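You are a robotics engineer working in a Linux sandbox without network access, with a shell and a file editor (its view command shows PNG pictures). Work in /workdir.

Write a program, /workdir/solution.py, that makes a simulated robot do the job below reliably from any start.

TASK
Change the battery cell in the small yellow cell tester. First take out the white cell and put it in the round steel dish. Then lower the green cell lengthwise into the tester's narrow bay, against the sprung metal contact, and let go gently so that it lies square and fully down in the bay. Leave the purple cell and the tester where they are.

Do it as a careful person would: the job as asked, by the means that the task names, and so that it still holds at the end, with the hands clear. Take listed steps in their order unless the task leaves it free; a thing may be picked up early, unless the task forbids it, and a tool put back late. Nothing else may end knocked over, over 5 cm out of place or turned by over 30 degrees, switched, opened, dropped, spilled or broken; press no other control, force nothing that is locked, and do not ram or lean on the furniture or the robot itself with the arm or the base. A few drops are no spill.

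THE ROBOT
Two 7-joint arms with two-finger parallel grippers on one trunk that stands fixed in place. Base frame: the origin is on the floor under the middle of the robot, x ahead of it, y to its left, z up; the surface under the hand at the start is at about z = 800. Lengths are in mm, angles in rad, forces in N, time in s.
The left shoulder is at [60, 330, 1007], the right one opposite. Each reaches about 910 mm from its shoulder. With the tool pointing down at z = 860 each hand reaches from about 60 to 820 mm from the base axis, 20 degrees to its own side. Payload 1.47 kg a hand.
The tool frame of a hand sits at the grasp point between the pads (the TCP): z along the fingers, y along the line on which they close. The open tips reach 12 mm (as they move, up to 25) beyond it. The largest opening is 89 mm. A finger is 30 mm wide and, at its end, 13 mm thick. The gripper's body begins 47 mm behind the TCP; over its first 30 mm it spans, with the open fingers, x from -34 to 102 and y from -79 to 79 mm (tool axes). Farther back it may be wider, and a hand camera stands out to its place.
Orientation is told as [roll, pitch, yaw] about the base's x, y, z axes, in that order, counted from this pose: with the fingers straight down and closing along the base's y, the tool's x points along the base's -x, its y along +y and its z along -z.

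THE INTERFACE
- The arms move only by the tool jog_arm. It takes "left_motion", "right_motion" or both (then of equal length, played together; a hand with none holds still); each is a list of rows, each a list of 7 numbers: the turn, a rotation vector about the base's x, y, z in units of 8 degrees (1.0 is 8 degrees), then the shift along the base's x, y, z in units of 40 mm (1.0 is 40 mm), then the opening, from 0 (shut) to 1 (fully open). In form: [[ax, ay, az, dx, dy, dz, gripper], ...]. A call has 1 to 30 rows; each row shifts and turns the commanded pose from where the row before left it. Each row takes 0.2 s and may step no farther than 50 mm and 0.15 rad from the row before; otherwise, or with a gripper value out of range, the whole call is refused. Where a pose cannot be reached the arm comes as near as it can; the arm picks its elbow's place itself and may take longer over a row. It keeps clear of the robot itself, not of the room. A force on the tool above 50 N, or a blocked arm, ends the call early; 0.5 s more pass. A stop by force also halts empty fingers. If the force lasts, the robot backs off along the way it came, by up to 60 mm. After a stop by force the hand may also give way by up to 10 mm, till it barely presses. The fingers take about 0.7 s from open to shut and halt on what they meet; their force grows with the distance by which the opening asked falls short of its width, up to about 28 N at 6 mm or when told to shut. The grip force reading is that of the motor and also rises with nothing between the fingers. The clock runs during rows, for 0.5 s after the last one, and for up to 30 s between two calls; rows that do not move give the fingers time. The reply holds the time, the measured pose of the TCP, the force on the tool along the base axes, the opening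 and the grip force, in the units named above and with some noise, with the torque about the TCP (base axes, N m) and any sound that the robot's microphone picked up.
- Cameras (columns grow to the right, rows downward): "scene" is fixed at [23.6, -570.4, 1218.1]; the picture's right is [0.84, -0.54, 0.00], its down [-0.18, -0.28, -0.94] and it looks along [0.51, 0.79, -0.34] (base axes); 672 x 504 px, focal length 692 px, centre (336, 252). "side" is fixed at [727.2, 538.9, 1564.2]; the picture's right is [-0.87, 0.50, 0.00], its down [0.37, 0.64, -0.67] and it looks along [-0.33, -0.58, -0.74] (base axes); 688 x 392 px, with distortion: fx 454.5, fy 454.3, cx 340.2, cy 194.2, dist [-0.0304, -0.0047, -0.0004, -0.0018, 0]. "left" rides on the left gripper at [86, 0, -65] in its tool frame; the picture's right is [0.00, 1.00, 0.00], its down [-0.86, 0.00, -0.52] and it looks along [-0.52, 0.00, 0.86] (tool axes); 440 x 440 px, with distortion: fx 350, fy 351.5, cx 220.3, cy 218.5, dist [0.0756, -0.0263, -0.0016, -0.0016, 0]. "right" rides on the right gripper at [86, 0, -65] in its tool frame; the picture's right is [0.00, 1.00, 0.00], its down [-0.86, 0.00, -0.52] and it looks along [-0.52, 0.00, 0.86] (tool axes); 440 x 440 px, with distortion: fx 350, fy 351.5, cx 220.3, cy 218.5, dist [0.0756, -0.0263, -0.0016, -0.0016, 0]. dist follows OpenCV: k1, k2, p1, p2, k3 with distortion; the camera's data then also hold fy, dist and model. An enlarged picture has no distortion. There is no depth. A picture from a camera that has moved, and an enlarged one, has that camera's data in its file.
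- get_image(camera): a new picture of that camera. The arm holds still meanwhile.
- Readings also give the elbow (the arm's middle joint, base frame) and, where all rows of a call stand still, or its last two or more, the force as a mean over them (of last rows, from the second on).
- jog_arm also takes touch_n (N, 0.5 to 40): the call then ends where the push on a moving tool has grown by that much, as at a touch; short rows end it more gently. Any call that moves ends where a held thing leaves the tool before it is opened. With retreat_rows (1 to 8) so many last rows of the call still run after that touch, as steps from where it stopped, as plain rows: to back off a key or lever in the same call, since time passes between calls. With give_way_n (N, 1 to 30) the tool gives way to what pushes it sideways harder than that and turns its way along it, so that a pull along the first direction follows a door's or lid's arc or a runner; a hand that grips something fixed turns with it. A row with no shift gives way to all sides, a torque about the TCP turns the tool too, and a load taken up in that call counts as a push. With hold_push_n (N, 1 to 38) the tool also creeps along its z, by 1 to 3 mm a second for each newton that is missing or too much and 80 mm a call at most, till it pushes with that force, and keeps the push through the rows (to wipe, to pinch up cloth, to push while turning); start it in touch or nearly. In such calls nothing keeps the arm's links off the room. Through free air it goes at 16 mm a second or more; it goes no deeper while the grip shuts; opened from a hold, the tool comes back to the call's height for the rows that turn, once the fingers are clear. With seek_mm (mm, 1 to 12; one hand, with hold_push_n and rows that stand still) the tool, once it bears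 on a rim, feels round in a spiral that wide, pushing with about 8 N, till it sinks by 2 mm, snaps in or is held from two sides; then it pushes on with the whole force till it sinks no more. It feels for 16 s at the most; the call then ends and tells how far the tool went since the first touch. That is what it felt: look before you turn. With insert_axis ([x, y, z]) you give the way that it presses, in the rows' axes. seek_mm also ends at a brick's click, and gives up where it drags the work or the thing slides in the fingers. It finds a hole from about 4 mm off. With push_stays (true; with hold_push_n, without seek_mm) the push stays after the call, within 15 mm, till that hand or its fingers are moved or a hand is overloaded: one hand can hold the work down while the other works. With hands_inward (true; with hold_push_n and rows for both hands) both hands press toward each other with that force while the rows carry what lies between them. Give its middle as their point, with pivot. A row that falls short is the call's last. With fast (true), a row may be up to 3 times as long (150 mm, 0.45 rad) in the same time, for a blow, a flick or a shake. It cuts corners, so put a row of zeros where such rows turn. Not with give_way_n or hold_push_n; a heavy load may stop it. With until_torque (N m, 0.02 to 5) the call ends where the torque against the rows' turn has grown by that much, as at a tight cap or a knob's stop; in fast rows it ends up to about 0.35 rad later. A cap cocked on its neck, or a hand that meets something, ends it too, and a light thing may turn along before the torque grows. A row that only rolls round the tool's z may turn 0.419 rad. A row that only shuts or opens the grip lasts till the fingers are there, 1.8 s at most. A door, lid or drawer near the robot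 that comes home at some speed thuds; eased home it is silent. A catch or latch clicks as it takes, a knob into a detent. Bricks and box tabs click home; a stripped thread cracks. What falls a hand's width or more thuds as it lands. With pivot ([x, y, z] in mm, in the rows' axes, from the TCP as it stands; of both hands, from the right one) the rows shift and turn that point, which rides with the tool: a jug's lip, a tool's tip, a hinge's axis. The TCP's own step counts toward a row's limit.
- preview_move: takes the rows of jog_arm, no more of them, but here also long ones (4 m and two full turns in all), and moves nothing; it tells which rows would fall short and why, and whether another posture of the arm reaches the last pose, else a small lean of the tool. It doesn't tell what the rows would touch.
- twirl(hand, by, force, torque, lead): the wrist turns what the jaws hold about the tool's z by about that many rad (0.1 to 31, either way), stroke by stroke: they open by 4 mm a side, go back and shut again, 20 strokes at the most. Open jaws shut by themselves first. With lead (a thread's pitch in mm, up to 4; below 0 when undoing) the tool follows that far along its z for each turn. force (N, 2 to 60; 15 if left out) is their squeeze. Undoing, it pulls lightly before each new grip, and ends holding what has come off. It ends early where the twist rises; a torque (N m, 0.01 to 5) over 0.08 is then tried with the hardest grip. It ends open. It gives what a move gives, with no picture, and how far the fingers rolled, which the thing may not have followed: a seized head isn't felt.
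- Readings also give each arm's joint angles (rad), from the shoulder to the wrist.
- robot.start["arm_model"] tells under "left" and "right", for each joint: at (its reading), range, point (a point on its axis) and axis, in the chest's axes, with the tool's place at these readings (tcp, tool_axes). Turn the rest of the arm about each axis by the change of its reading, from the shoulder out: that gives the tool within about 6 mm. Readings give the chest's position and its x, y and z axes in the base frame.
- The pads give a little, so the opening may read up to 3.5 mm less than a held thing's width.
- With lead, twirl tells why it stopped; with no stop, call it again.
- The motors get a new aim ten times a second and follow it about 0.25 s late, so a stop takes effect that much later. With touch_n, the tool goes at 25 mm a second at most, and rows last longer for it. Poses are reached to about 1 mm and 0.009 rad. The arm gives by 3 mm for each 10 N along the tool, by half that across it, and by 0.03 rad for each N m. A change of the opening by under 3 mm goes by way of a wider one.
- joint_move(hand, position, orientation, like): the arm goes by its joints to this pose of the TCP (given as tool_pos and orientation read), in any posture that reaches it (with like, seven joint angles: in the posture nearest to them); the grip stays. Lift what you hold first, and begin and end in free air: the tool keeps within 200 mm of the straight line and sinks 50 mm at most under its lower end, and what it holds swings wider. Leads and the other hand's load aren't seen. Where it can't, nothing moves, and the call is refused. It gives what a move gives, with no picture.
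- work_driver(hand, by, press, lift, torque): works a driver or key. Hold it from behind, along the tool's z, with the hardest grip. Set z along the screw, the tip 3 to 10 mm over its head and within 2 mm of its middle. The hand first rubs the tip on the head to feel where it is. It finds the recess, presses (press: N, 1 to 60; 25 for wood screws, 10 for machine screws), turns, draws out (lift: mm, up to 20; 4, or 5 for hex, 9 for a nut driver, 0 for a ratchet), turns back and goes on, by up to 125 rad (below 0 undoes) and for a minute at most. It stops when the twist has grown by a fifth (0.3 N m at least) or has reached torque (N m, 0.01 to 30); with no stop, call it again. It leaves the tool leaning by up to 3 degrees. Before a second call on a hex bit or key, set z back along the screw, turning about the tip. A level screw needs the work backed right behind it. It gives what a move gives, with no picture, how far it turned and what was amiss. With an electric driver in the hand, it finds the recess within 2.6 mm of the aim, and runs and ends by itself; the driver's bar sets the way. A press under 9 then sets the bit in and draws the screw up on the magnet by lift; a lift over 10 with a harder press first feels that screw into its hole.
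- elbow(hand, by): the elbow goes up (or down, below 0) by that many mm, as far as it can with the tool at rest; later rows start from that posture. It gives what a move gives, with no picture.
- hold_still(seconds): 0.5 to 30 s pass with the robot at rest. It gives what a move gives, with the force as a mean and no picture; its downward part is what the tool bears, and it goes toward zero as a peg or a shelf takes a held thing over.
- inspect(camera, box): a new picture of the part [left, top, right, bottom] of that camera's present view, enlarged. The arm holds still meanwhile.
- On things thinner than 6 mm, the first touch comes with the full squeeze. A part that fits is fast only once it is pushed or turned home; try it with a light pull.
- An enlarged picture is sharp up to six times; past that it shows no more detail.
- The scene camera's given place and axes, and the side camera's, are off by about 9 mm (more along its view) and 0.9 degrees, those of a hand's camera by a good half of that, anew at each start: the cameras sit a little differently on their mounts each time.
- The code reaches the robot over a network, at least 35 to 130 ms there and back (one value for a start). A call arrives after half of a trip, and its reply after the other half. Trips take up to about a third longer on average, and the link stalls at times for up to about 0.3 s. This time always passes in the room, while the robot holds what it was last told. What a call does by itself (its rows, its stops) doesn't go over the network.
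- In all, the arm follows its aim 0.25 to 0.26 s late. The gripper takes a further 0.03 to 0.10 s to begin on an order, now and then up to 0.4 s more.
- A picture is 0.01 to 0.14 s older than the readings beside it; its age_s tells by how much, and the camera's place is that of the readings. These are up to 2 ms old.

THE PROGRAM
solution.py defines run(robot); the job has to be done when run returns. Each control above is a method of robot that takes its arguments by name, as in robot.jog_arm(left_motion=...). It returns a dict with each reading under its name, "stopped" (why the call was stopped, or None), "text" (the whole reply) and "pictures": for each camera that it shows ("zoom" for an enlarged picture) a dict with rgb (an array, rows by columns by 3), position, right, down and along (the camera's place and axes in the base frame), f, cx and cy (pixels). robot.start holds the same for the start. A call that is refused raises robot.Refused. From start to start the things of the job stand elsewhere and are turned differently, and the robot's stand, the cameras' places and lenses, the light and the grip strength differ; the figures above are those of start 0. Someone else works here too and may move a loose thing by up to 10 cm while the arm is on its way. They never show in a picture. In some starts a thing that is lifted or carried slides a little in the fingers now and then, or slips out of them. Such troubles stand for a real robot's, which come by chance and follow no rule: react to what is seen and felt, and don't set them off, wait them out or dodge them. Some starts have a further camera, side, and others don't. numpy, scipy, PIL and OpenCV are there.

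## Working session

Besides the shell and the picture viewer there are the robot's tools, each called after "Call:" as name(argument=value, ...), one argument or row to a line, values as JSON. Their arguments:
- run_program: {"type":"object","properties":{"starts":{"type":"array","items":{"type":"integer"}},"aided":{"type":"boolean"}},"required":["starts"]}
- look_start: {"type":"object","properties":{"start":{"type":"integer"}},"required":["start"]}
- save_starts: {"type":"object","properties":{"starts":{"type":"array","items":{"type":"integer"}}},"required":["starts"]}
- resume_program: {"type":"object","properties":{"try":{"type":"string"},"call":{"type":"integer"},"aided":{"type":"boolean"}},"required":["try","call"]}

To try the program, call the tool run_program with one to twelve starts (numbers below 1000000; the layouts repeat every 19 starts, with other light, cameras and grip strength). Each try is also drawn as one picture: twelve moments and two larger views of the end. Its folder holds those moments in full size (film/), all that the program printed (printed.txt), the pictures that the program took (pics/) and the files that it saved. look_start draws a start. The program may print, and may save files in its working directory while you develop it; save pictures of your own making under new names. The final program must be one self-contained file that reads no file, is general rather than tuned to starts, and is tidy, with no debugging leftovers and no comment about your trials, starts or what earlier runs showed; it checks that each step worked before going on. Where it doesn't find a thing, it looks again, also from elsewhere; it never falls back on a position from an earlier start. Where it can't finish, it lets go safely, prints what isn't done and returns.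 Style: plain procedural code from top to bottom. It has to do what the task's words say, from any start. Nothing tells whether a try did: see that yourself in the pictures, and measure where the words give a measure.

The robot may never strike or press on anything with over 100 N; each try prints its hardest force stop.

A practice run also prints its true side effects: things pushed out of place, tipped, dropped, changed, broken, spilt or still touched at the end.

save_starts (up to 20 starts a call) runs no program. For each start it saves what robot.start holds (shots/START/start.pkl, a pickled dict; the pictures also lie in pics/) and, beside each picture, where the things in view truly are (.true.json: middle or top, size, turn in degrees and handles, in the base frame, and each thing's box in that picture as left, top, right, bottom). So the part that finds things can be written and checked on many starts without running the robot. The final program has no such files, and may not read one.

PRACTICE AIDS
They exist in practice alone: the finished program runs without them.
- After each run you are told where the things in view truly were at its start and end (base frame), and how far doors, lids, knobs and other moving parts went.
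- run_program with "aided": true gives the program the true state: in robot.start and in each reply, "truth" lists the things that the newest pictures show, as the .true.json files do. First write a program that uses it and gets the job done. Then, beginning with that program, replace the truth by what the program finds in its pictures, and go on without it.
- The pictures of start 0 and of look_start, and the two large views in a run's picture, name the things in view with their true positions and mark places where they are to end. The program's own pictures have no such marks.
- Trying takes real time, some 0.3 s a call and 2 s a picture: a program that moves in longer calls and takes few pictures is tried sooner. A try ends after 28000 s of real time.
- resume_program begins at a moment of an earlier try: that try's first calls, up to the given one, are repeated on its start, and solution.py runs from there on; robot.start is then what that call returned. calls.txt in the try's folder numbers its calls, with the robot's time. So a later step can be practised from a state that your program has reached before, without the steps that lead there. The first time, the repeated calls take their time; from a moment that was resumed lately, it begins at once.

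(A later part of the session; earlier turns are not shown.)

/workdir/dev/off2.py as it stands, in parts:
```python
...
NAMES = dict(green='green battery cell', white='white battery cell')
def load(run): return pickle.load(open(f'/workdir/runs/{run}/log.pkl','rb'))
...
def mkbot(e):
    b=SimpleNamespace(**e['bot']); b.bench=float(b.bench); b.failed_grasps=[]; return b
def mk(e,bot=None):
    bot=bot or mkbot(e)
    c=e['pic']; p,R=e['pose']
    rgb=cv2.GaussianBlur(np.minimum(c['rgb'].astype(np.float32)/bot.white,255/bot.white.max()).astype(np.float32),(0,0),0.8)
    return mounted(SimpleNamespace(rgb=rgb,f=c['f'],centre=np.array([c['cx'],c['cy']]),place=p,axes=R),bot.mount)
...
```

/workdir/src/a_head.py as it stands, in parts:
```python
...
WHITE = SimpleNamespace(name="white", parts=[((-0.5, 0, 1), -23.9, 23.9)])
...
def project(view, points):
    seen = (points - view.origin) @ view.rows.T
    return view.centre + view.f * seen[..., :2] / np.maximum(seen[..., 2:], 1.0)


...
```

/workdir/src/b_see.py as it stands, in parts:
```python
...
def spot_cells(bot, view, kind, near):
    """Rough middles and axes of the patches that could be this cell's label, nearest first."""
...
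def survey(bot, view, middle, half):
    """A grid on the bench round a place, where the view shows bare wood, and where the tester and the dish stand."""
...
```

```bash
cd /workdir && cat dev/wrap.py dev/exp_back.py mk.sh
```

```text
# ======== development wrapper (never in the final file)
import pickle, sys, traceback
np.set_printoptions(precision=1, suppress=True, linewidth=200)
LOG, TR, DBG = [], {}, SimpleNamespace(t=0, pic=None, bot=None, stop=None)
NAMES = dict(green='green battery cell', white='white battery cell')
class Spy:
    def __init__(s, r): s.r = r; s.start = r.start; s.Refused = r.Refused
    def __getattr__(s, n):
        def call(**k):
            q = getattr(s.r, n)(**k)
            for t in q.get('truth', []) or []: TR[t['name']] = t
            DBG.t = q.get('time_s', DBG.t)
            if n == 'inspect': DBG.pic = q
            if n == 'jog_arm':
                DBG.stop = q['stopped']; DBG.force = q['left_ft_force']
            return q
        return call
def say(*a): print(f'{DBG.t:.0f}', *a)
def tc(kind):
    t = TR.get(NAMES[kind.name]); return np.array(t['centre']) if t else np.full(3, np.nan)
def wrap(name, after):
    f = globals()[name]
    def g(*a, **k):
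        r = f(*a, **k); after(r, *a, **k); return r
    globals()[name] = g
def stack(): return [f.name for f in traceback.extract_stack() if f.name in globals() and f.name not in ('g', 'stack', 'wrap', 'run', 'look_at', 'look')]
def a_look(v, bot, target, half):
    DBG.bot = bot
    LOG.append(dict(tag=[n for n in stack() if n != 'a_look'][-1], t=DBG.t, pic={k: DBG.pic['pictures']['zoom'][k] for k in ('rgb', 'f', 'cx', 'cy')}, pose=(v.place, v.axes), target=target, width=bot.width,
                    truth={t['name']: t for t in DBG.pic.get('truth', []) or []}, bot={k: np.copy(getattr(bot, k)) for k in ('mount', 'white', 'bench', 'tester', 'dish', 'bench_tint') if hasattr(bot, k)}))
wrap('look', a_look)
def a_follow(r, bot, poses, *a, **k):
    if not r:
        s = [n for n in stack() if n not in ('a_follow',)]
        if s[-2:] in (['set_down', 'lower'], ['move_green_to_bay', 'lower_into_bay']) and 'as much as was asked' in (DBG.stop or '') and 3.5 < (bot.measured - poses[-1])[2] < 9: return
        if s[-1] == 'press_home': return say('press z', (bot.measured - poses[-1])[2].round(1) - 4, DBG.force)
        say('stop', '/'.join(s[-3:]), 'short', (bot.measured - poses[-1])[:3], 'w', bot.width, 'SLIP' if 'left the tool' in (DBG.stop or '') else ('' if DBG.stop else 'UNREACHED'))
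wrap('follow', a_follow)
wrap('calibrate', lambda r, bot: say('cal', bot.tester.round(1).tolist(), len(LOG)))
wrap('examine', lambda r, bot, kind, m, a: (r and r.level and r.match > .7 and not np.abs(r.middle - tc(kind)).max() > 1.5) or say('exam', len(LOG), kind.name, m, None if r is None else (f'match {r.match:.2f} level {r.level} err', str(r.middle - tc(kind)), f'slope {np.degrees(r.axis[2]):.1f}')))
wrap('choose_grasp', lambda r, bot, cell: r[0] == GRASPS[0] and abs(r[1][3:5]).max() < .1 or say('grasp', *r))
wrap('grasp_cell', lambda r, bot, kind: (r and r.square) or say('grip', None if r is None else (str(r.middle), r.square), bot.width))
wrap('place_in_hand', lambda r, bot, grip: say('inhand', r, 'true', (tc(GREEN) - bot.measured[:3]) @ tool_axes(bot.measured[3:]), 'ref', grip.ends - grip.middle[0] - [LABEL_START, LABEL_END]))
wrap('ends_in_bay', lambda r, bot: say('seat', None if r is None else (r - SEAT + [[0, CELL_HALF, 0], [0, -CELL_HALF, 0]]).round(1).tolist(), to_tester(bot.tester, tc(GREEN)) - SEAT, bot.tester))
wrap('press_home', lambda r, bot: say('pressed'))
wrap('set_aside', lambda r, bot: say('aside', bot.measured[:2].round()))
wrap('dish_holds_cell', lambda r, v, d: r or say('dish empty'))
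_run = run
def run(robot):
    try: _run(Spy(robot))
    except Exception: traceback.print_exc(file=sys.stdout)
    say('end', len(LOG))
    pickle.dump(LOG, open('log.pkl', 'wb'))
def rise(bot, c): glide(bot, [no_lower(bot.pose, bot.bench + c)], 10)
wrap('choose_grasp', lambda r, bot, cell: (hand_room(bot, r[1]) > 12 and finger_room(r[1], r[0][3], r[0][2], obstacles_round(bot, cell), resting_height(bot, cell.middle) - 7.05) > 2) or say('   room', round(hand_room(bot, r[1])), round(finger_room(r[1], r[0][3], r[0][2], obstacles_round(bot, cell), resting_height(bot, cell.middle) - 7.05), 1)))

def tell(bot, kind):
    t = TR.get(NAMES[kind.name]); return f"{np.round(tc(kind) - [*TR['cell tester']['centre'][:2], 0]).tolist()} yaw {t['yaw']}" if t else ''
_gc = grasp_cell
def grasp_cell(bot, kind):
    r = _gc(bot, kind)
    if not hasattr(bot, 'rng'): bot.rng = np.random.default_rng(int(bot.robot.start['left_tool_pos'][0] * 10)); bot.n = 0
    if r is None or kind is not WHITE or bot.n >= 4: return r
    bot.n += 1; g = bot.rng

    if not holding(bot): return r
    p = from_tester(bot.tester, SEAT + ([g.uniform(27, 36), g.uniform(-15, 5), 0]))
    across = abs(bot.width - 14) > 5
    ang = facing(90 + g.uniform(-12, 12) - (90 if across else 0))
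    travel(bot, aim(r.middle, np.r_[p[:2], bot.bench + CARRY_HEIGHT - 23], ang))
    glide(bot, [bot.pose - RAISE * g.uniform(15, 32)], 10)
    set_opening(bot, bot.width + 16); bot.robot.hold_still(seconds=2); look_at(bot, p, 10, 12, 310, 400)
    say('DROP', bot.n, '->', tell(bot, WHITE), 'bath', TR.get('ultrasonic bath start key', {}).get('centre'))
    bot.last_place['white'] = p
    return None
def move_green_to_bay(bot): raise RuntimeError('test ends here')
#!/bin/bash
# mk.sh [extra files]: build solution.py from the parts
cd /workdir && cat src/a_head.py src/b_see.py src/c_move.py src/d_task.py "$@" > solution.py && python -m py_compile solution.py && wc -l solution.py
```

Call:
run_program(
  starts=[0,1,9],
  aided=true,
)

```text
start 0: the program ran to its end; ended at 601 s after 280 calls; force stops 0; side effects: none; picture: runs/025_start0/film.png
truly, at the start (base frame, mm): white battery cell middle [689.0, 171.0, 823.0], turned -90.0 degrees; dish top [360.0, -51.0, 814.0], turned 128.0 degrees; green battery cell middle [570.0, 121.0, 807.0], turned -24.0 degrees; tester bay top [669.0, 171.0, 816.0], turned -90.0 degrees; kitchen scale tare button middle [514.0, 385.0, 819.0], slid to -0.0 (shut 0.0, open 2.0); steel parts dish middle [360.0, -51.0, 821.0], turned 128.0 degrees; grey resin ball cup middle [620.0, 270.0, 806.0], turned -90.0 degrees; kitchen scale middle [600.0, 440.0, 809.0], turned -90.0 degrees; sprung contact middle [669.0, 195.0, 824.0], slid to -0.0 (shut 0.0, open 5.0); cell tester key middle [638.0, 142.0, 818.0], slid to -0.0 (shut 0.0, open 2.0); cell tester middle [660.0, 170.0, 814.0], turned -90.0 degrees; white resin ball cup middle [700.0, 280.0, 806.0], turned -90.0 degrees; lab beaker middle [710.0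, -95.0, 847.0], turned -90.0 degrees; purple battery cell middle [659.0, 50.0, 807.0], turned -90.0 degrees; curing time dial middle [772.0, 315.0, 826.0], turned to 0.0 degrees (shut 0.0, open 180.0)
truly, at the end (base frame, mm): white battery cell middle [814.0, 125.0, 807.0], turned -91.0 degrees; dish top [360.0, -51.0, 814.0], turned 128.0 degrees; green battery cell middle [593.0, 195.0, 807.0], turned -95.0 degrees; tester bay top [668.0, 171.0, 816.0], turned -90.0 degrees; steel parts dish middle [360.0, -51.0, 821.0], turned 128.0 degrees; cell tester key middle [637.0, 142.0, 818.0], slid to -0.0 (shut 0.0, open 2.0); purple battery cell middle [659.0, 50.0, 807.0], turned -90.0 degrees; cell tester middle [659.0, 170.0, 814.0], turned -90.0 degrees; sprung contact middle [669.0, 195.0, 824.0], slid to -0.0 (shut 0.0, open 5.0); lab beaker middle [710.0, -95.0, 847.0], turned -90.0 degrees; grey resin ball cup middle [620.0, 270.0, 806.0], turned -90.0 degrees; ultrasonic bath start key middle [819.0, 40.0, 867.0], slid to -0.0 (shut 0.0, open 2.0); white resin ball cup middle [700.0, 280.0, 806.0], turned -90.0 degrees; kitchen scale tare button middle [514.0, 385.0, 819.0], slid to -0.0 (shut 0.0, open 2.0)
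truly, parts that move: kitchen scale tare button slides from 0 (shut) to 2 (open) mm: -0 at the start, -0 to -0 on the way, -0 at the end; sprung contact slides from 0 (shut) to 5 (open) mm: -0 at the start, -0 to -0 on the way, -0 at the end; cell tester key slides from 0 (shut) to 2 (open) mm: -0 at the start, -0 to -0 on the way, -0 at the end; curing time dial turns from 0 (shut) to 180 (open) degrees: 0 at the start, 0 to 3.3 on the way, 3 at the end; ultrasonic bath start key slides from 0 (shut) to 2 (open) mm: -0 at the start, -0 to -0 on the way, -0 at the end; curing box start key slides from 0 (shut) to 2 (open) mm: -0 at the start, -0 to -0 on the way, -0 at the end; curing box lid turns from 0 (shut) to 100 (open) degrees: -0 at the start, -0 to -0 on the way, -0 at the end; ultrasonic bath lid turns from 0 (shut) to 105 (open) degrees: 105 at the start, 104.9 to 105 on the way, 105 at the end
  -0.   19.8]', False) 51.0
180 DROP 2 -> [152.0, 6.0, 807.0] yaw -93.0 bath [818.0, 40.0, 867.0]
190 grasp (270, 0, 60, 20.0) [806.  175.9 826.3   0.  -14.8  -3.3]
190    room -3 -5.7
198 stop grasp_cell/travel/glide short [ 0.1 -0.9 48.3] w 88.4 
199 grip None 88.4
211 grasp (90, 6, 60, 20.0) [801.1 176.4 825.5   0.   10.9 176.7]
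211    room -4 -7.1
226 stop grasp_cell/grasp_cell/lower short [1.5 0.5 6. ] w 59.6 
226 grip None 59.6
244 grasp (270, -11, 60, 20.0) [796.9 176.3 824.8   0.   -9.9  -3.3]
244    room -3 2.4
259 stop grasp_cell/grasp_cell/lower short [0.4 0.2 2.3] w 59.6 
259 grip None 59.6
272 grasp (90, 11, 60, 20.0) [796.8 176.8 824.8   0.    9.9 176.8]
272    room -3 3.0
287 stop grasp_cell/grasp_cell/lower short [1.  0.7 8.5] w 59.7 
287 grip None 59.7
305 grasp (270, -6, 60, 20.0) [801.6 176.4 825.5   0.  -10.9  -3.3]
305    room -2 -0.3
320 stop grasp_cell/grasp_cell/lower short [-0.2 -0.9  1.7] w 59.6 
320 grip None 59.6
333 grasp (255, -6, 60, 20.0) [798.5 179.8 823.3   0.  -21.9 341.8]
333    room 5 -2.9
357 stop grasp_cell/grasp_cell/lower short [ 0.3 -1.5  1.3] w 59.6 
358 grip ('[-4.7  0.  21.3]', False) 50.0
388 DROP 3 -> [175.0, 84.0, 807.0] yaw -61.0 bath [818.0, 40.0, 867.0]
397 exam 50 white [834.5 254.8 807. ] None
408 exam 53 white [833.5 255.3 807. ] None
421 stop look_closely/travel/glide short [ 0.3 -6.7  3. ] w 88.6 UNREACHED
423 stop look_closely/travel/glide short [-0.7  7.4 -2.4] w 88.6 UNREACHED
423 grasp (270, -11, 60, 20.0) [813.9 244.  822.5   0.  -18.3  28. ]
423    room -10 -1.9
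440 stop grasp_cell/grasp_cell/lower short [ 1.5 -0.5  1.9] w 59.5 
442 grip ('[-9.3  0.  21.9]', False) 48.3
459 DROP 4 -> [154.0, -9.0, 807.0] yaw -90.0 bath [818.0, 40.0, 867.0]
469 grasp (90, 11, 60, 20.0) [798.7 161.6 824.6   0.   10.7 180.2]
469    room -16 -0.3
483 stop grasp_cell/grasp_cell/lower short [ 2.1 -0.5  7.5] w 59.7 
483 grip None 59.7
501 exam 66 white [814.3 161.  807. ] ('match 0.70 level True err', '[-0.3  0.1  0. ]', 'slope 0.0')
501 grasp (255, -11, 60, 20.0) [796.6 165.7 821.4   0.  -22.  344.9]
501    room -5 -4.7
525 stop grasp_cell/grasp_cell/lower short [ 0.1 -0.1  3.4] w 59.5 
527 stop grasp_cell/grasp_cell/set_opening short [1.7 2.  7.7] w 0.0 UNREACHED
530 grip None 60.1
532 stop find_cell/travel/glide short [-1.  -2.2 -8.2] w 60.1 UNREACHED
558 exam 70 white [701.8 276.4 807. ] None
Not done: put the white cell in the dish; seat the green cell in the tester's bay (the white cell wasn't found).
601 end 84

start 1: the program ran to its end; ended at 267 s after 137 calls; force stops 0; side effects: none; picture: runs/025_start1/film.png
truly, at the start (base frame, mm): white battery cell middle [739.0, 221.0, 823.0], turned -90.0 degrees; dish top [507.0, -52.0, 814.0], turned -111.0 degrees; green battery cell middle [627.0, 165.0, 807.0], turned 17.0 degrees; tester bay top [719.0, 221.0, 816.0], turned -90.0 degrees; steel parts dish middle [507.0, -52.0, 821.0], turned -111.0 degrees; kitchen scale tare button middle [564.0, 435.0, 819.0], slid to -0.0 (shut 0.0, open 2.0); lab beaker middle [760.0, -45.0, 847.0], turned -90.0 degrees
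truly, at the end (base frame, mm): white battery cell middle [858.0, 179.0, 807.0], turned -101.0 degrees; dish top [507.0, -52.0, 814.0], turned -111.0 degrees; green battery cell middle [627.0, 165.0, 807.0], turned 17.0 degrees; tester bay top [719.0, 221.0, 816.0], turned -90.0 degrees; steel parts dish middle [507.0, -52.0, 821.0], turned -111.0 degrees; purple battery cell middle [709.0, 100.0, 807.0], turned -90.0 degrees; cell tester key middle [688.0, 192.0, 818.0], slid to -0.0 (shut 0.0, open 2.0); lab beaker middle [760.0, -45.0, 847.0], turned -90.0 degrees; cell tester middle [710.0, 220.0, 814.0], turned -90.0 degrees; sprung contact middle [719.0, 245.0, 824.0], slid to -0.0 (shut 0.0, open 5.0); grey resin ball cup middle [670.0, 320.0, 806.0], turned -90.0 degrees; ultrasonic bath start key middle [868.0, 90.0, 867.0], slid to -0.0 (shut 0.0, open 2.0)
truly, parts that move: kitchen scale tare button slides from 0 (shut) to 2 (open) mm: -0 at the start, -0 to -0 on the way, -0 at the end; cell tester key slides from 0 (shut) to 2 (open) mm: -0 at the start, -0 to -0 on the way, -0 at the end; sprung contact slides from 0 (shut) to 5 (open) mm: -0 at the start, -0 to -0 on the way, -0 at the end; ultrasonic bath start key slides from 0 (shut) to 2 (open) mm: -0 at the start, -0 to -0 on the way, -0 at the end; curing time dial turns from 0 (shut) to 180 (open) degrees: 0 at the start, 0 to 0 on the way, 0 at the end; curing box start key slides from 0 (shut) to 2 (open) mm: -0 at the start, -0 to -0 on the way, -0 at the end; curing box lid turns from 0 (shut) to 100 (open) degrees: -0 at the start, -0 to -0 on the way, -0 at the end; ultrasonic bath lid turns from 0 (shut) to 105 (open) degrees: 105 at the start, 105 to 105 on the way, 105 at the end
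73 cal [719.2, 194.3, 816.2, -0.0] 10
133 DROP 1 -> [148.0, -3.0, 807.0] yaw -94.0 bath [868.0, 90.0, 867.0]
145 grasp (270, -11, 60, 20.0) [840.2 218.3 821.7   0.  -21.9  -4. ]
145    room 4 -4.2
161 stop grasp_cell/grasp_cell/lower short [-0.7 -0.4  3. ] w 59.9 
162 grip ('[-10.3   0.   23.5]', False) 48.6
179 DROP 2 -> [148.0, -41.0, 807.0] yaw -101.0 bath [868.0, 90.0, 867.0]
199 exam 27 white [748.7 324.6 807.2] None
213 exam 31 white [745.9 329.6 807.2] None
250 exam 41 white [681.5 229.1 823.2] None
Not done: put the white cell in the dish; seat the green cell in the tester's bay (the white cell wasn't found).
267 end 45

start 9: the program ran to its end; ended at 420 s after 182 calls; force stops 0; side effects: none; picture: runs/025_start9/film.png
truly, at the start (base frame, mm): white battery cell middle [689.0, 121.0, 823.0], turned -90.0 degrees; dish top [439.0, -63.0, 814.0], turned -162.0 degrees; green battery cell middle [581.0, 37.0, 807.0], turned 152.0 degrees; tester bay top [669.0, 121.0, 816.0], turned -90.0 degrees; kitchen scale tare button middle [514.0, 335.0, 819.0], slid to -0.0 (shut 0.0, open 2.0); kitchen scale middle [600.0, 390.0, 809.0], turned -90.0 degrees; steel parts dish middle [439.0, -63.0, 821.0], turned -162.0 degrees; grey resin ball cup middle [620.0, 220.0, 806.0], turned -90.0 degrees; sprung contact middle [669.0, 145.0, 824.0], slid to -0.0 (shut 0.0, open 5.0); white resin ball cup middle [700.0, 230.0, 806.0], turned -90.0 degrees; cell tester key middle [638.0, 92.0, 818.0], slid to -0.0 (shut 0.0, open 2.0); cell tester middle [660.0, 120.0, 814.0], turned -90.0 degrees; curing time dial middle [772.0, 265.0, 826.0], turned to 0.0 degrees (shut 0.0, open 180.0); curing box start key middle [778.0, 320.0,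 825.0], slid to -0.0 (shut 0.0, open 2.0); curing box lid middle [863.0, 320.0, 975.0], turned to -0.0 degrees (shut 0.0, open 100.0); gamepad back shell middle [525.0, 637.0, 821.0], turned -90.0 degrees
truly, at the end (base frame, mm): white battery cell middle [439.0, -62.0, 821.0], turned -90.0 degrees; dish top [439.0, -63.0, 814.0], turned -162.0 degrees; green battery cell middle [515.0, 81.0, 807.0], turned 151.0 degrees; tester bay top [669.0, 121.0, 816.0], turned -90.0 degrees; steel parts dish middle [439.0, -63.0, 821.0], turned -162.0 degrees; cell tester key middle [638.0, 92.0, 818.0], slid to -0.0 (shut 0.0, open 2.0); purple battery cell middle [659.0, 0.0, 807.0], turned -90.0 degrees; sprung contact middle [669.0, 145.0, 824.0], slid to -0.0 (shut 0.0, open 5.0); cell tester middle [660.0, 120.0, 814.0], turned -90.0 degrees; grey resin ball cup middle [620.0, 220.0, 806.0], turned -90.0 degrees; lab beaker middle [710.0, -145.0, 847.0], turned -90.0 degrees; kitchen scale tare button middle [514.0, 335.0, 819.0], slid to -0.0 (shut 0.0, open 2.0); white resin ball cup middle [700.0, 230.0, 806.0], turned -90.0 degrees; curing time dial middle [772.0, 265.0, 826.0], turned to 0.0 degrees (shut 0.0, open 180.0)
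truly, parts that move: kitchen scale tare button slides from 0 (shut) to 2 (open) mm: -0 at the start, -0 to -0 on the way, -0 at the end; sprung contact slides from 0 (shut) to 5 (open) mm: -0 at the start, -0 to -0 on the way, -0 at the end; cell tester key slides from 0 (shut) to 2 (open) mm: -0 at the start, -0 to -0 on the way, -0 at the end; curing time dial turns from 0 (shut) to 180 (open) degrees: 0 at the start, 0 to 0 on the way, 0 at the end; curing box start key slides from 0 (shut) to 2 (open) mm: -0 at the start, -0 to -0 on the way, -0 at the end; curing box lid turns from 0 (shut) to 100 (open) degrees: -0 at the start, -0 to -0 on the way, -0 at the end; ultrasonic bath start key slides from 0 (shut) to 2 (open) mm: -0 at the start, -0 to -0 on the way, -0 at the end; ultrasonic bath lid turns from 0 (shut) to 105 (open) degrees: 105 at the start, 105 to 105 on the way, 105 at the end
74 cal [669.1, 94.2, 816.1, -0.1] 10
123 stop move_white_to_dish/grasp_cell/glide short [ 0.3 -0.8 27.9] w 0.1 SLIP
133 DROP 1 -> [152.0, 9.0, 807.0] yaw -139.0 bath [818.0, -10.0, 867.0]
143 grasp (285, -11, 60, 20.0) [799.6 137.9 823.8   0.  -14.2 326. ]
143    room 2 -2.5
167 stop grasp_cell/grasp_cell/lower short [-0.3 -0.4  3.4] w 59.7 
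169 grip ('[-10.1   0.   23.8]', False) 50.0
171 stop travel/carry/glide short [108.7  17.1  -0.7] w 0.0 SLIP
191 DROP 2 -> [151.0, 8.0, 807.0] yaw -140.0 bath [818.0, -10.0, 867.0]
201 grasp (285, -11, 60, 20.0) [798.6 137.  824.1   0.  -13.1 324.8]
201    room 2 -1.4
225 stop grasp_cell/grasp_cell/lower short [-0.7  1.   3.6] w 60.0 
227 grip ('[-11.2  -0.   24.3]', False) 49.6
230 stop travel/carry/glide short [100.2  24.9  -0.8] w 0.1 SLIP
250 DROP 3 -> [152.0, 10.0, 807.0] yaw -143.0 bath [818.0, -10.0, 867.0]
260 grasp (285, -11, 60, 20.0) [799.9 139.2 823.9   0.  -13.8 322.4]
260    room 2 -2.2
285 stop grasp_cell/grasp_cell/lower short [-0.4 -0.1  3.3] w 59.9 
288 grip ('[-10.3   0.   23.8]', False) 50.3
291 stop travel/carry/glide short [101.7  30.4  -0.2] w 0.0 SLIP
310 DROP 4 -> [100.0, 23.0, 807.0] yaw -137.0 bath [818.0, -10.0, 867.0]
323 grasp (270, -11, 60, 20.0) [752.7 152.2 827.    0.   -0.8 312.8]
353 grip ('[-11.4   0.   19.7]', False) 49.9
362 stop move_white_to_dish/carry/glide short [38.  23.5 -1.9] w 0.0 SLIP
365 dish empty
375 dish empty
Not done: seat the green cell in the tester's bay (test ends here).
420 end 44
```

```bash
cd /workdir && cat dev/show.py && head -30 runs/025_start0/printed.txt && python dev/show.py 025_start1 20 45 5 300
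```

```text
import sys,pickle,cv2,numpy as np
def tile(ims,cols,size):
    out=[]
    for t,im in ims:
        im=cv2.resize(np.ascontiguousarray(im[...,::-1]),(size,size),interpolation=cv2.INTER_AREA if im.shape[0]>size else cv2.INTER_CUBIC)
        cv2.putText(im,t,(3,13),0,.45,(0,0,255),1,cv2.LINE_AA); out.append(im)
    while len(out)%cols: out.append(np.zeros_like(out[0]))
    return np.vstack([np.hstack(out[i:i+cols]) for i in range(0,len(out),cols)])
if __name__=='__main__':
    L=pickle.load(open(f'runs/{sys.argv[1]}/log.pkl','rb'))
    a,b,cols,size=map(int,sys.argv[2:6])
    cv2.imwrite('pics/t.png',tile([(f'{i} '+e['tag'],e['pic']['rgb']) for i,e in list(enumerate(L))[a:b]],cols,size))
73 cal [669.2, 144.2, 816.0, -0.0] 10
132 DROP 1 -> [112.0, -18.0, 807.0] yaw -81.0 bath [818.0, 40.0, 867.0]
142 grasp (255, -11, 60, 20.0) [759.  153.3 826.4   0.   -3.   -5.7]
142    room 13 -2.5
162 grip ('[-10.8  -0.   19.8]', False) 51.0
180 DROP 2 -> [152.0, 6.0, 807.0] yaw -93.0 bath [818.0, 40.0, 867.0]
190 grasp (270, 0, 60, 20.0) [806.  175.9 826.3   0.  -14.8  -3.3]
190    room -3 -5.7
198 stop grasp_cell/travel/glide short [ 0.1 -0.9 48.3] w 88.4 
199 grip None 88.4
211 grasp (90, 6, 60, 20.0) [801.1 176.4 825.5   0.   10.9 176.7]
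211    room -4 -7.1
226 stop grasp_cell/grasp_cell/lower short [1.5 0.5 6. ] w 59.6 
226 grip None 59.6
244 grasp (270, -11, 60, 20.0) [796.9 176.3 824.8   0.   -9.9  -3.3]
244    room -3 2.4
259 stop grasp_cell/grasp_cell/lower short [0.4 0.2 2.3] w 59.6 
259 grip None 59.6
272 grasp (90, 11, 60, 20.0) [796.8 176.8 824.8   0.    9.9 176.8]
272    room -3 3.0
287 stop grasp_cell/grasp_cell/lower short [1.  0.7 8.5] w 59.7 
287 grip None 59.7
305 grasp (270, -6, 60, 20.0) [801.6 176.4 825.5   0.  -10.9  -3.3]
305    room -2 -0.3
320 stop grasp_cell/grasp_cell/lower short [-0.2 -0.9  1.7] w 59.6 
320 grip None 59.6
333 grasp (255, -6, 60, 20.0) [798.5 179.8 823.3   0.  -21.9 341.8]
333    room 5 -2.9
357 stop grasp_cell/grasp_cell/lower short [ 0.3 -1.5  1.3] w 59.6 
358 grip ('[-4.7  0.  21.3]', False) 50.0
```

View /workdir/pics/t.png

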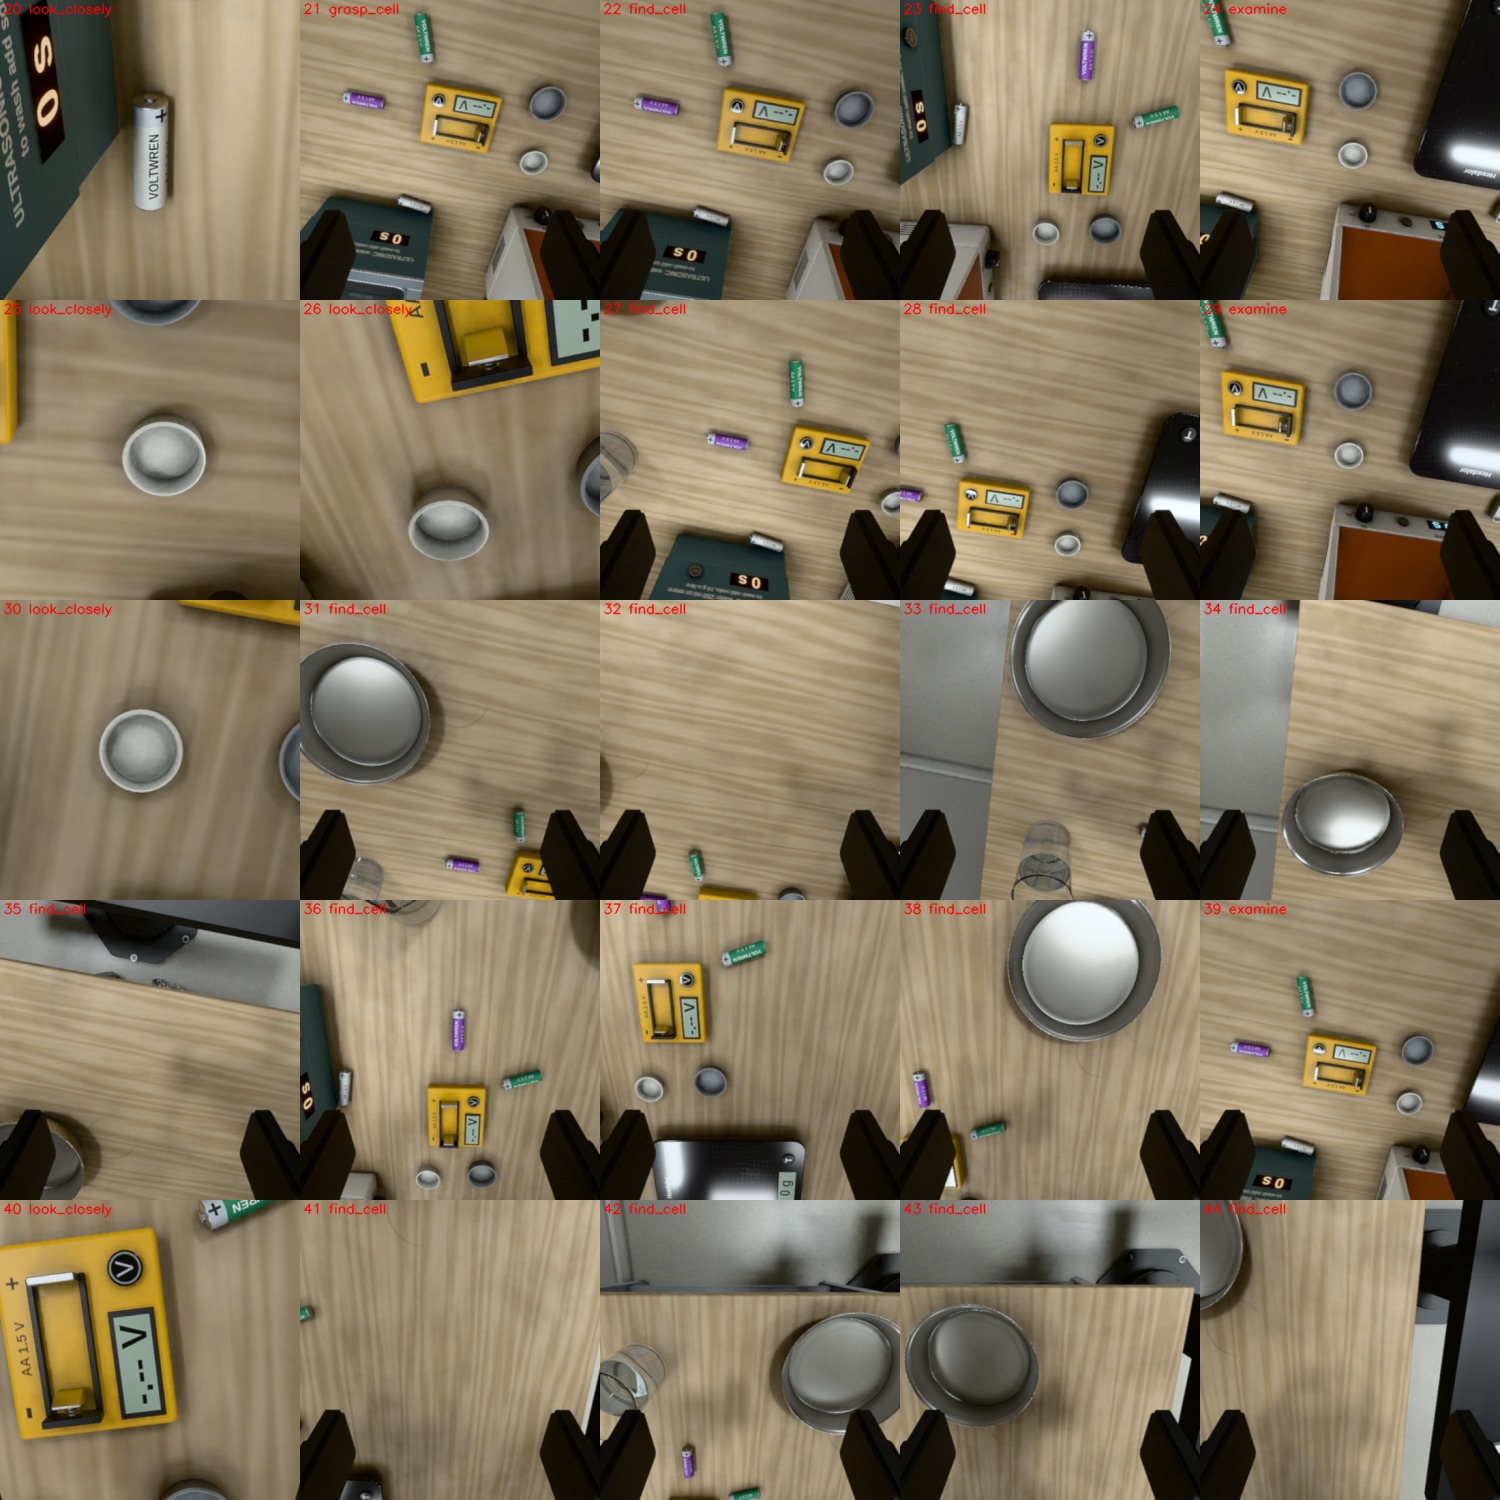

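```bash
cd /workdir && cat dev/off2.py; cat dev/mock.py | head -50
```

```text
import pickle,glob,sys,time
for _p in ('a_head','b_see','c_move','d_task'): exec(open(f'/workdir/src/{_p}.py').read())
np.set_printoptions(precision=2,suppress=True,linewidth=220)
NAMES = dict(green='green battery cell', white='white battery cell')
def load(run): return pickle.load(open(f'/workdir/runs/{run}/log.pkl','rb'))
def runs(pat): return [f.split('/')[-2] for f in sorted(glob.glob(f'/workdir/runs/{pat}/log.pkl'))]
def mkbot(e):
    b=SimpleNamespace(**e['bot']); b.bench=float(b.bench); b.failed_grasps=[]; return b
def mk(e,bot=None):
    bot=bot or mkbot(e)
    c=e['pic']; p,R=e['pose']
    rgb=cv2.GaussianBlur(np.minimum(c['rgb'].astype(np.float32)/bot.white,255/bot.white.max()).astype(np.float32),(0,0),0.8)
    return mounted(SimpleNamespace(rgb=rgb,f=c['f'],centre=np.array([c['cx'],c['cy']]),place=p,axes=R),bot.mount)
def tile(ims,cols,size,name='/workdir/pics/t.png'):
    out=[]
    for t,im in ims:
        if im.ndim==2: im=np.dstack([im]*3)
        im=cv2.resize(np.ascontiguousarray(np.clip(im[...,::-1],0,255)).astype(np.uint8),(size,size),interpolation=cv2.INTER_AREA)
        cv2.putText(im,t,(3,13),0,.45,(0,0,255),1,cv2.LINE_AA); out.append(im)
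    while len(out)%cols: out.append(np.zeros_like(out[0]))
    cv2.imwrite(name,np.vstack([np.hstack(out[i:i+cols]) for i in range(0,len(out),cols)]))
def u8(v): return np.ascontiguousarray(np.clip(v.rgb,0,255).astype(np.uint8))
def dots(im,v,P,col=(255,0,255)):
    for p in project(v,P): cv2.circle(im,tuple(np.round(p*16).astype(int)),16,col,-1,cv2.LINE_AA,4)
    return im
def draw(v,kind,c,im=None):
    im=u8(v) if im is None else im
    if c is not None:
      for _,a,b in kind.parts:
        for p in cell_outline(v,c.middle,c.axis,a,b)[0]: cv2.circle(im,tuple(np.round(p*16).astype(int)),16,(255,0,255),-1,cv2.LINE_AA,4)
    return im
"""Smoke test: a kinematic stand-in for the robot that checks row limits; its pictures are bare wood."""
import pickle,os,sys,numpy as np
from scipy.spatial.transform import Rotation as Ro
class Mock:
    class Refused(Exception): pass
    def __init__(s):
        s.start=pickle.load(open('/workdir/shots/0/start.pkl','rb')); s.p=np.array(s.start['left_tool_pos']); s.R=Ro.identity(); s.w=89; s.t=0
    def rep(s): return dict(left_tool_pos=s.p.tolist(),left_orientation=s.R.as_euler('xyz').tolist(),left_gripper_width=s.w,left_ft_force=[0,0,0],stopped=None,time_s=s.t)
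    def jog_arm(s,left_motion=None,right_motion=None,**k):
        import json; json.dumps([left_motion,right_motion,k])
        assert 1<=len(left_motion or right_motion)<=30
        for r in left_motion or []:
            r=np.array(r); assert np.linalg.norm(r[:3])*8<8.59 and np.linalg.norm(r[3:6])*40<=50 and 0<=r[6]<=1,r
            s.p=s.p+40*r[3:6]; s.R=Ro.from_rotvec(r[:3]*8,degrees=True)*s.R; s.w=89*r[6]; s.t+=.2
        return s.rep()
    def joint_move(s,hand,position,orientation,like): s.p=np.array(position); s.R=Ro.from_euler('xyz',orientation); return s.rep()
    def inspect(s,camera,box):
        k=440/(box[2]-box[0]); assert min(box)>=0 and max(box)<=440
        return dict(pictures=dict(zoom=dict(rgb=np.full((440,440,3),(180,150,120),np.uint8),f=350*k,cx=(220-box[0])*k,cy=(220-box[1])*k)))
os.chdir('/tmp'); G={'__name__':'sol'}; exec(open('/workdir/solution.py').read(),G); G['run'](Mock())
```

```bash
cd /workdir && cat > dev/t14.py <<'E'
exec(open('/workdir/dev/off2.py').read())
for run in ('025_start1','025_start0'):
    L=load(run)
    for i,e in enumerate(L):
        if e['tag']!='find_cell' or i<20: continue
        bot=mkbot(e); v=mk(e,bot)
        t=e['truth'].get(NAMES['white'])
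        if not t: continue
        c=np.array(t['centre'])
        g=spot_cells(bot,v,WHITE,c)
        def frac(p):
            _,bare,known=survey(bot,v,p,45); return np.mean(bare|known)
        print(run,i,c,project(v,c).round(),[(round(np.linalg.norm(m-c)),round(frac(m),2)) for m,a in g])
E
python dev/t14.py
```

```text
025_start1 22 [858. 179. 807.] [161. 317.] [(2, np.float64(0.59))]
025_start1 23 [858. 179. 807.] [ 87. 181.] [(1, np.float64(0.59)), (182, np.float64(0.85))]
025_start1 27 [858. 179. 807.] [242. 355.] [(1, np.float64(0.58)), (148, np.float64(0.05))]
025_start1 28 [858. 179. 807.] [ 83. 421.] [(4, np.float64(0.39)), (188, np.float64(0.85))]
025_start1 31 [858. 179. 807.] [280. 498.] []
025_start1 32 [858. 179. 807.] [132. 539.] []
025_start1 33 [858. 179. 807.] [398. 459.] []
025_start1 34 [858. 179. 807.] [341. 571.] []
025_start1 35 [858. 179. 807.] [222. 603.] []
025_start1 36 [858. 179. 807.] [ 65. 274.] [(1, np.float64(0.56))]
025_start1 37 [858. 179. 807.] [-94.  98.] [(395, np.float64(0.55))]
025_start1 38 [858. 179. 807.] [-109.  350.] [(184, np.float64(0.94))]
025_start1 41 [858. 179. 807.] [-289.  189.] []
025_start1 42 [858. 179. 807.] [ -5. 443.] [(229, np.float64(0.54))]
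025_start1 43 [858. 179. 807.] [-193.  437.] []
025_start1 44 [858. 179. 807.] [-345.  325.] []
025_start0 22 [811. 176. 807.] [203. 327.] [(1, np.float64(0.75)), (133, np.float64(0.06))]
025_start0 26 [811. 176. 807.] [215. 222.] [(1, np.float64(0.77))]
025_start0 30 [811. 176. 807.] [216. 219.] [(1, np.float64(0.77)), (123, np.float64(0.06)), (337, np.float64(0.0)), (385, np.float64(0.0))]
025_start0 34 [811. 176. 807.] [215. 220.] [(1, np.float64(0.77)), (141, np.float64(0.06))]
025_start0 38 [811. 176. 807.] [217. 220.] [(1, np.float64(0.76))]
025_start0 42 [811. 176. 807.] [214. 221.] [(1, np.float64(0.77)), (139, np.float64(0.06))]
025_start0 47 [834. 254. 807.] [281. 360.] [(1, np.float64(0.68)), (159, np.float64(0.09))]
025_start0 50 [834. 254. 807.] [ 68. 313.] [(1, np.float64(0.62))]
025_start0 53 [834. 254. 807.] [316. 344.] [(1, np.float64(0.61)), (295, np.float64(0.0))]
025_start0 58 [813. 161. 807.] [190. 324.] [(1, np.float64(0.7))]
025_start0 62 [814. 161. 807.] [211. 221.] [(0, np.float64(0.7)), (129, np.float64(0.06))]
025_start0 66 [814. 125. 807.] [176. 215.] [(0, np.float64(0.56)), (109, np.float64(0.06))]
025_start0 67 [814. 125. 807.] [213. 178.] [(2, np.float64(0.56)), (188, np.float64(0.62))]
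025_start0 70 [814. 125. 807.] [193. 308.] [(1, np.float64(0.55)), (230, np.float64(0.0))]
025_start0 71 [814. 125. 807.] [ 31. 375.] []
025_start0 72 [814. 125. 807.] [241. 463.] []
025_start0 73 [814. 125. 807.] [362. 421.] [(8, np.float64(0.3)), (217, np.float64(0.49)), (268, np.float64(0.54))]
025_start0 74 [814. 125. 807.] [ 89. 504.] []
025_start0 75 [814. 125. 807.] [310. 543.] []
025_start0 76 [814. 125. 807.] [187. 574.] []
025_start0 77 [814. 125. 807.] [105. 212.] [(1, np.float64(0.56))]
025_start0 78 [814. 125. 807.] [-60.   8.] []
025_start0 79 [814. 125. 807.] [-86. 298.] []
025_start0 80 [814. 125. 807.] [ 25. 400.] []
025_start0 81 [814. 125. 807.] [-271.  113.] [(359, np.float64(0.0))]
025_start0 82 [814. 125. 807.] [-174.  393.] []
025_start0 83 [814. 125. 807.] [-329.  268.] []
```

```bash
cd /workdir && for f in runs/*/calls.txt; do n=$(grep -c "left the tool" $f); [ $n -gt 0 ] && echo $f $n; done; ls runs | wc -l; head -5 runs/025_start9/calls.txt; grep -l SLIP runs/*/printed.txt | while read f; do echo $f; grep SLIP $f; done
```

```text
76
1 2.6 s jog_arm
2 4.7 s joint_move
3 5.9 s jog_arm
4 6.1 s inspect
5 8.3 s jog_arm
runs/012_start7/printed.txt
108 stop move_green_to_bay/rise short [ 0.3  0.2 -4.1] w 0.0 SLIP
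runs/016_start24/printed.txt
117 stop move_white_to_dish/travel/glide short [80.5 53.4  2. ] w 0.1 SLIP
190 stop travel/rise/glide short [ -0.9   0.  -61.3] w 0.1 SLIP
230 stop move_white_to_dish/travel/glide short [101.6  41.4  -0.5] w 0.2 SLIP
runs/016_start27/printed.txt
97 stop move_white_to_dish/travel/glide short [177.2  83.8  -0.4] w 0.0 SLIP
runs/016_start29/printed.txt
101 stop move_white_to_dish/travel/glide short [-0.4 -1.3 -0.5] w 0.0 SLIP
runs/018_start28/printed.txt
153 stop travel/rise/glide short [ -0.5  -0.2 -61.9] w 0.0 SLIP
192 stop grasp_cell/rise/glide short [ 0.6  0.7 -1.2] w 0.0 SLIP
307 stop move_white_to_dish/rise/glide short [-0.4  0.4 -0.3] w 0.0 SLIP
452 stop move_green_to_bay/rise/glide short [0.7 1.  0.6] w 0.0 SLIP
503 stop lower_into_bay/travel/glide short [ 1.7  0.2 -1.6] w 0.0 SLIP
runs/019_start20/printed.txt
99 stop move_white_to_dish/travel/glide short [16.4 16.8  2.1] w 0.0 SLIP
164 stop move_green_to_bay/rise/glide short [-1.8 -0.5  0.7] w 0.0 SLIP
runs/020_start6/printed.txt
207 stop rise/rise/glide short [-0.3  1.   0.4] w 0.0 SLIP
runs/021_start33/printed.txt
103 stop set_down/travel/glide short [-4.8 -6.5 -0. ] w 0.0 SLIP
runs/024_start9/printed.txt
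120 stop grasp_cell/rise/glide short [-1.1 -0.5 -0. ] w 0.0 SLIP
runs/025_start9/printed.txt
123 stop move_white_to_dish/grasp_cell/glide short [ 0.3 -0.8 27.9] w 0.1 SLIP
171 stop travel/carry/glide short [108.7  17.1  -0.7] w 0.0 SLIP
230 stop travel/carry/glide short [100.2  24.9  -0.8] w 0.1 SLIP
291 stop travel/carry/glide short [101.7  30.4  -0.2] w 0.0 SLIP
362 stop move_white_to_dish/carry/glide short [38.  23.5 -1.9] w 0.0 SLIP
```

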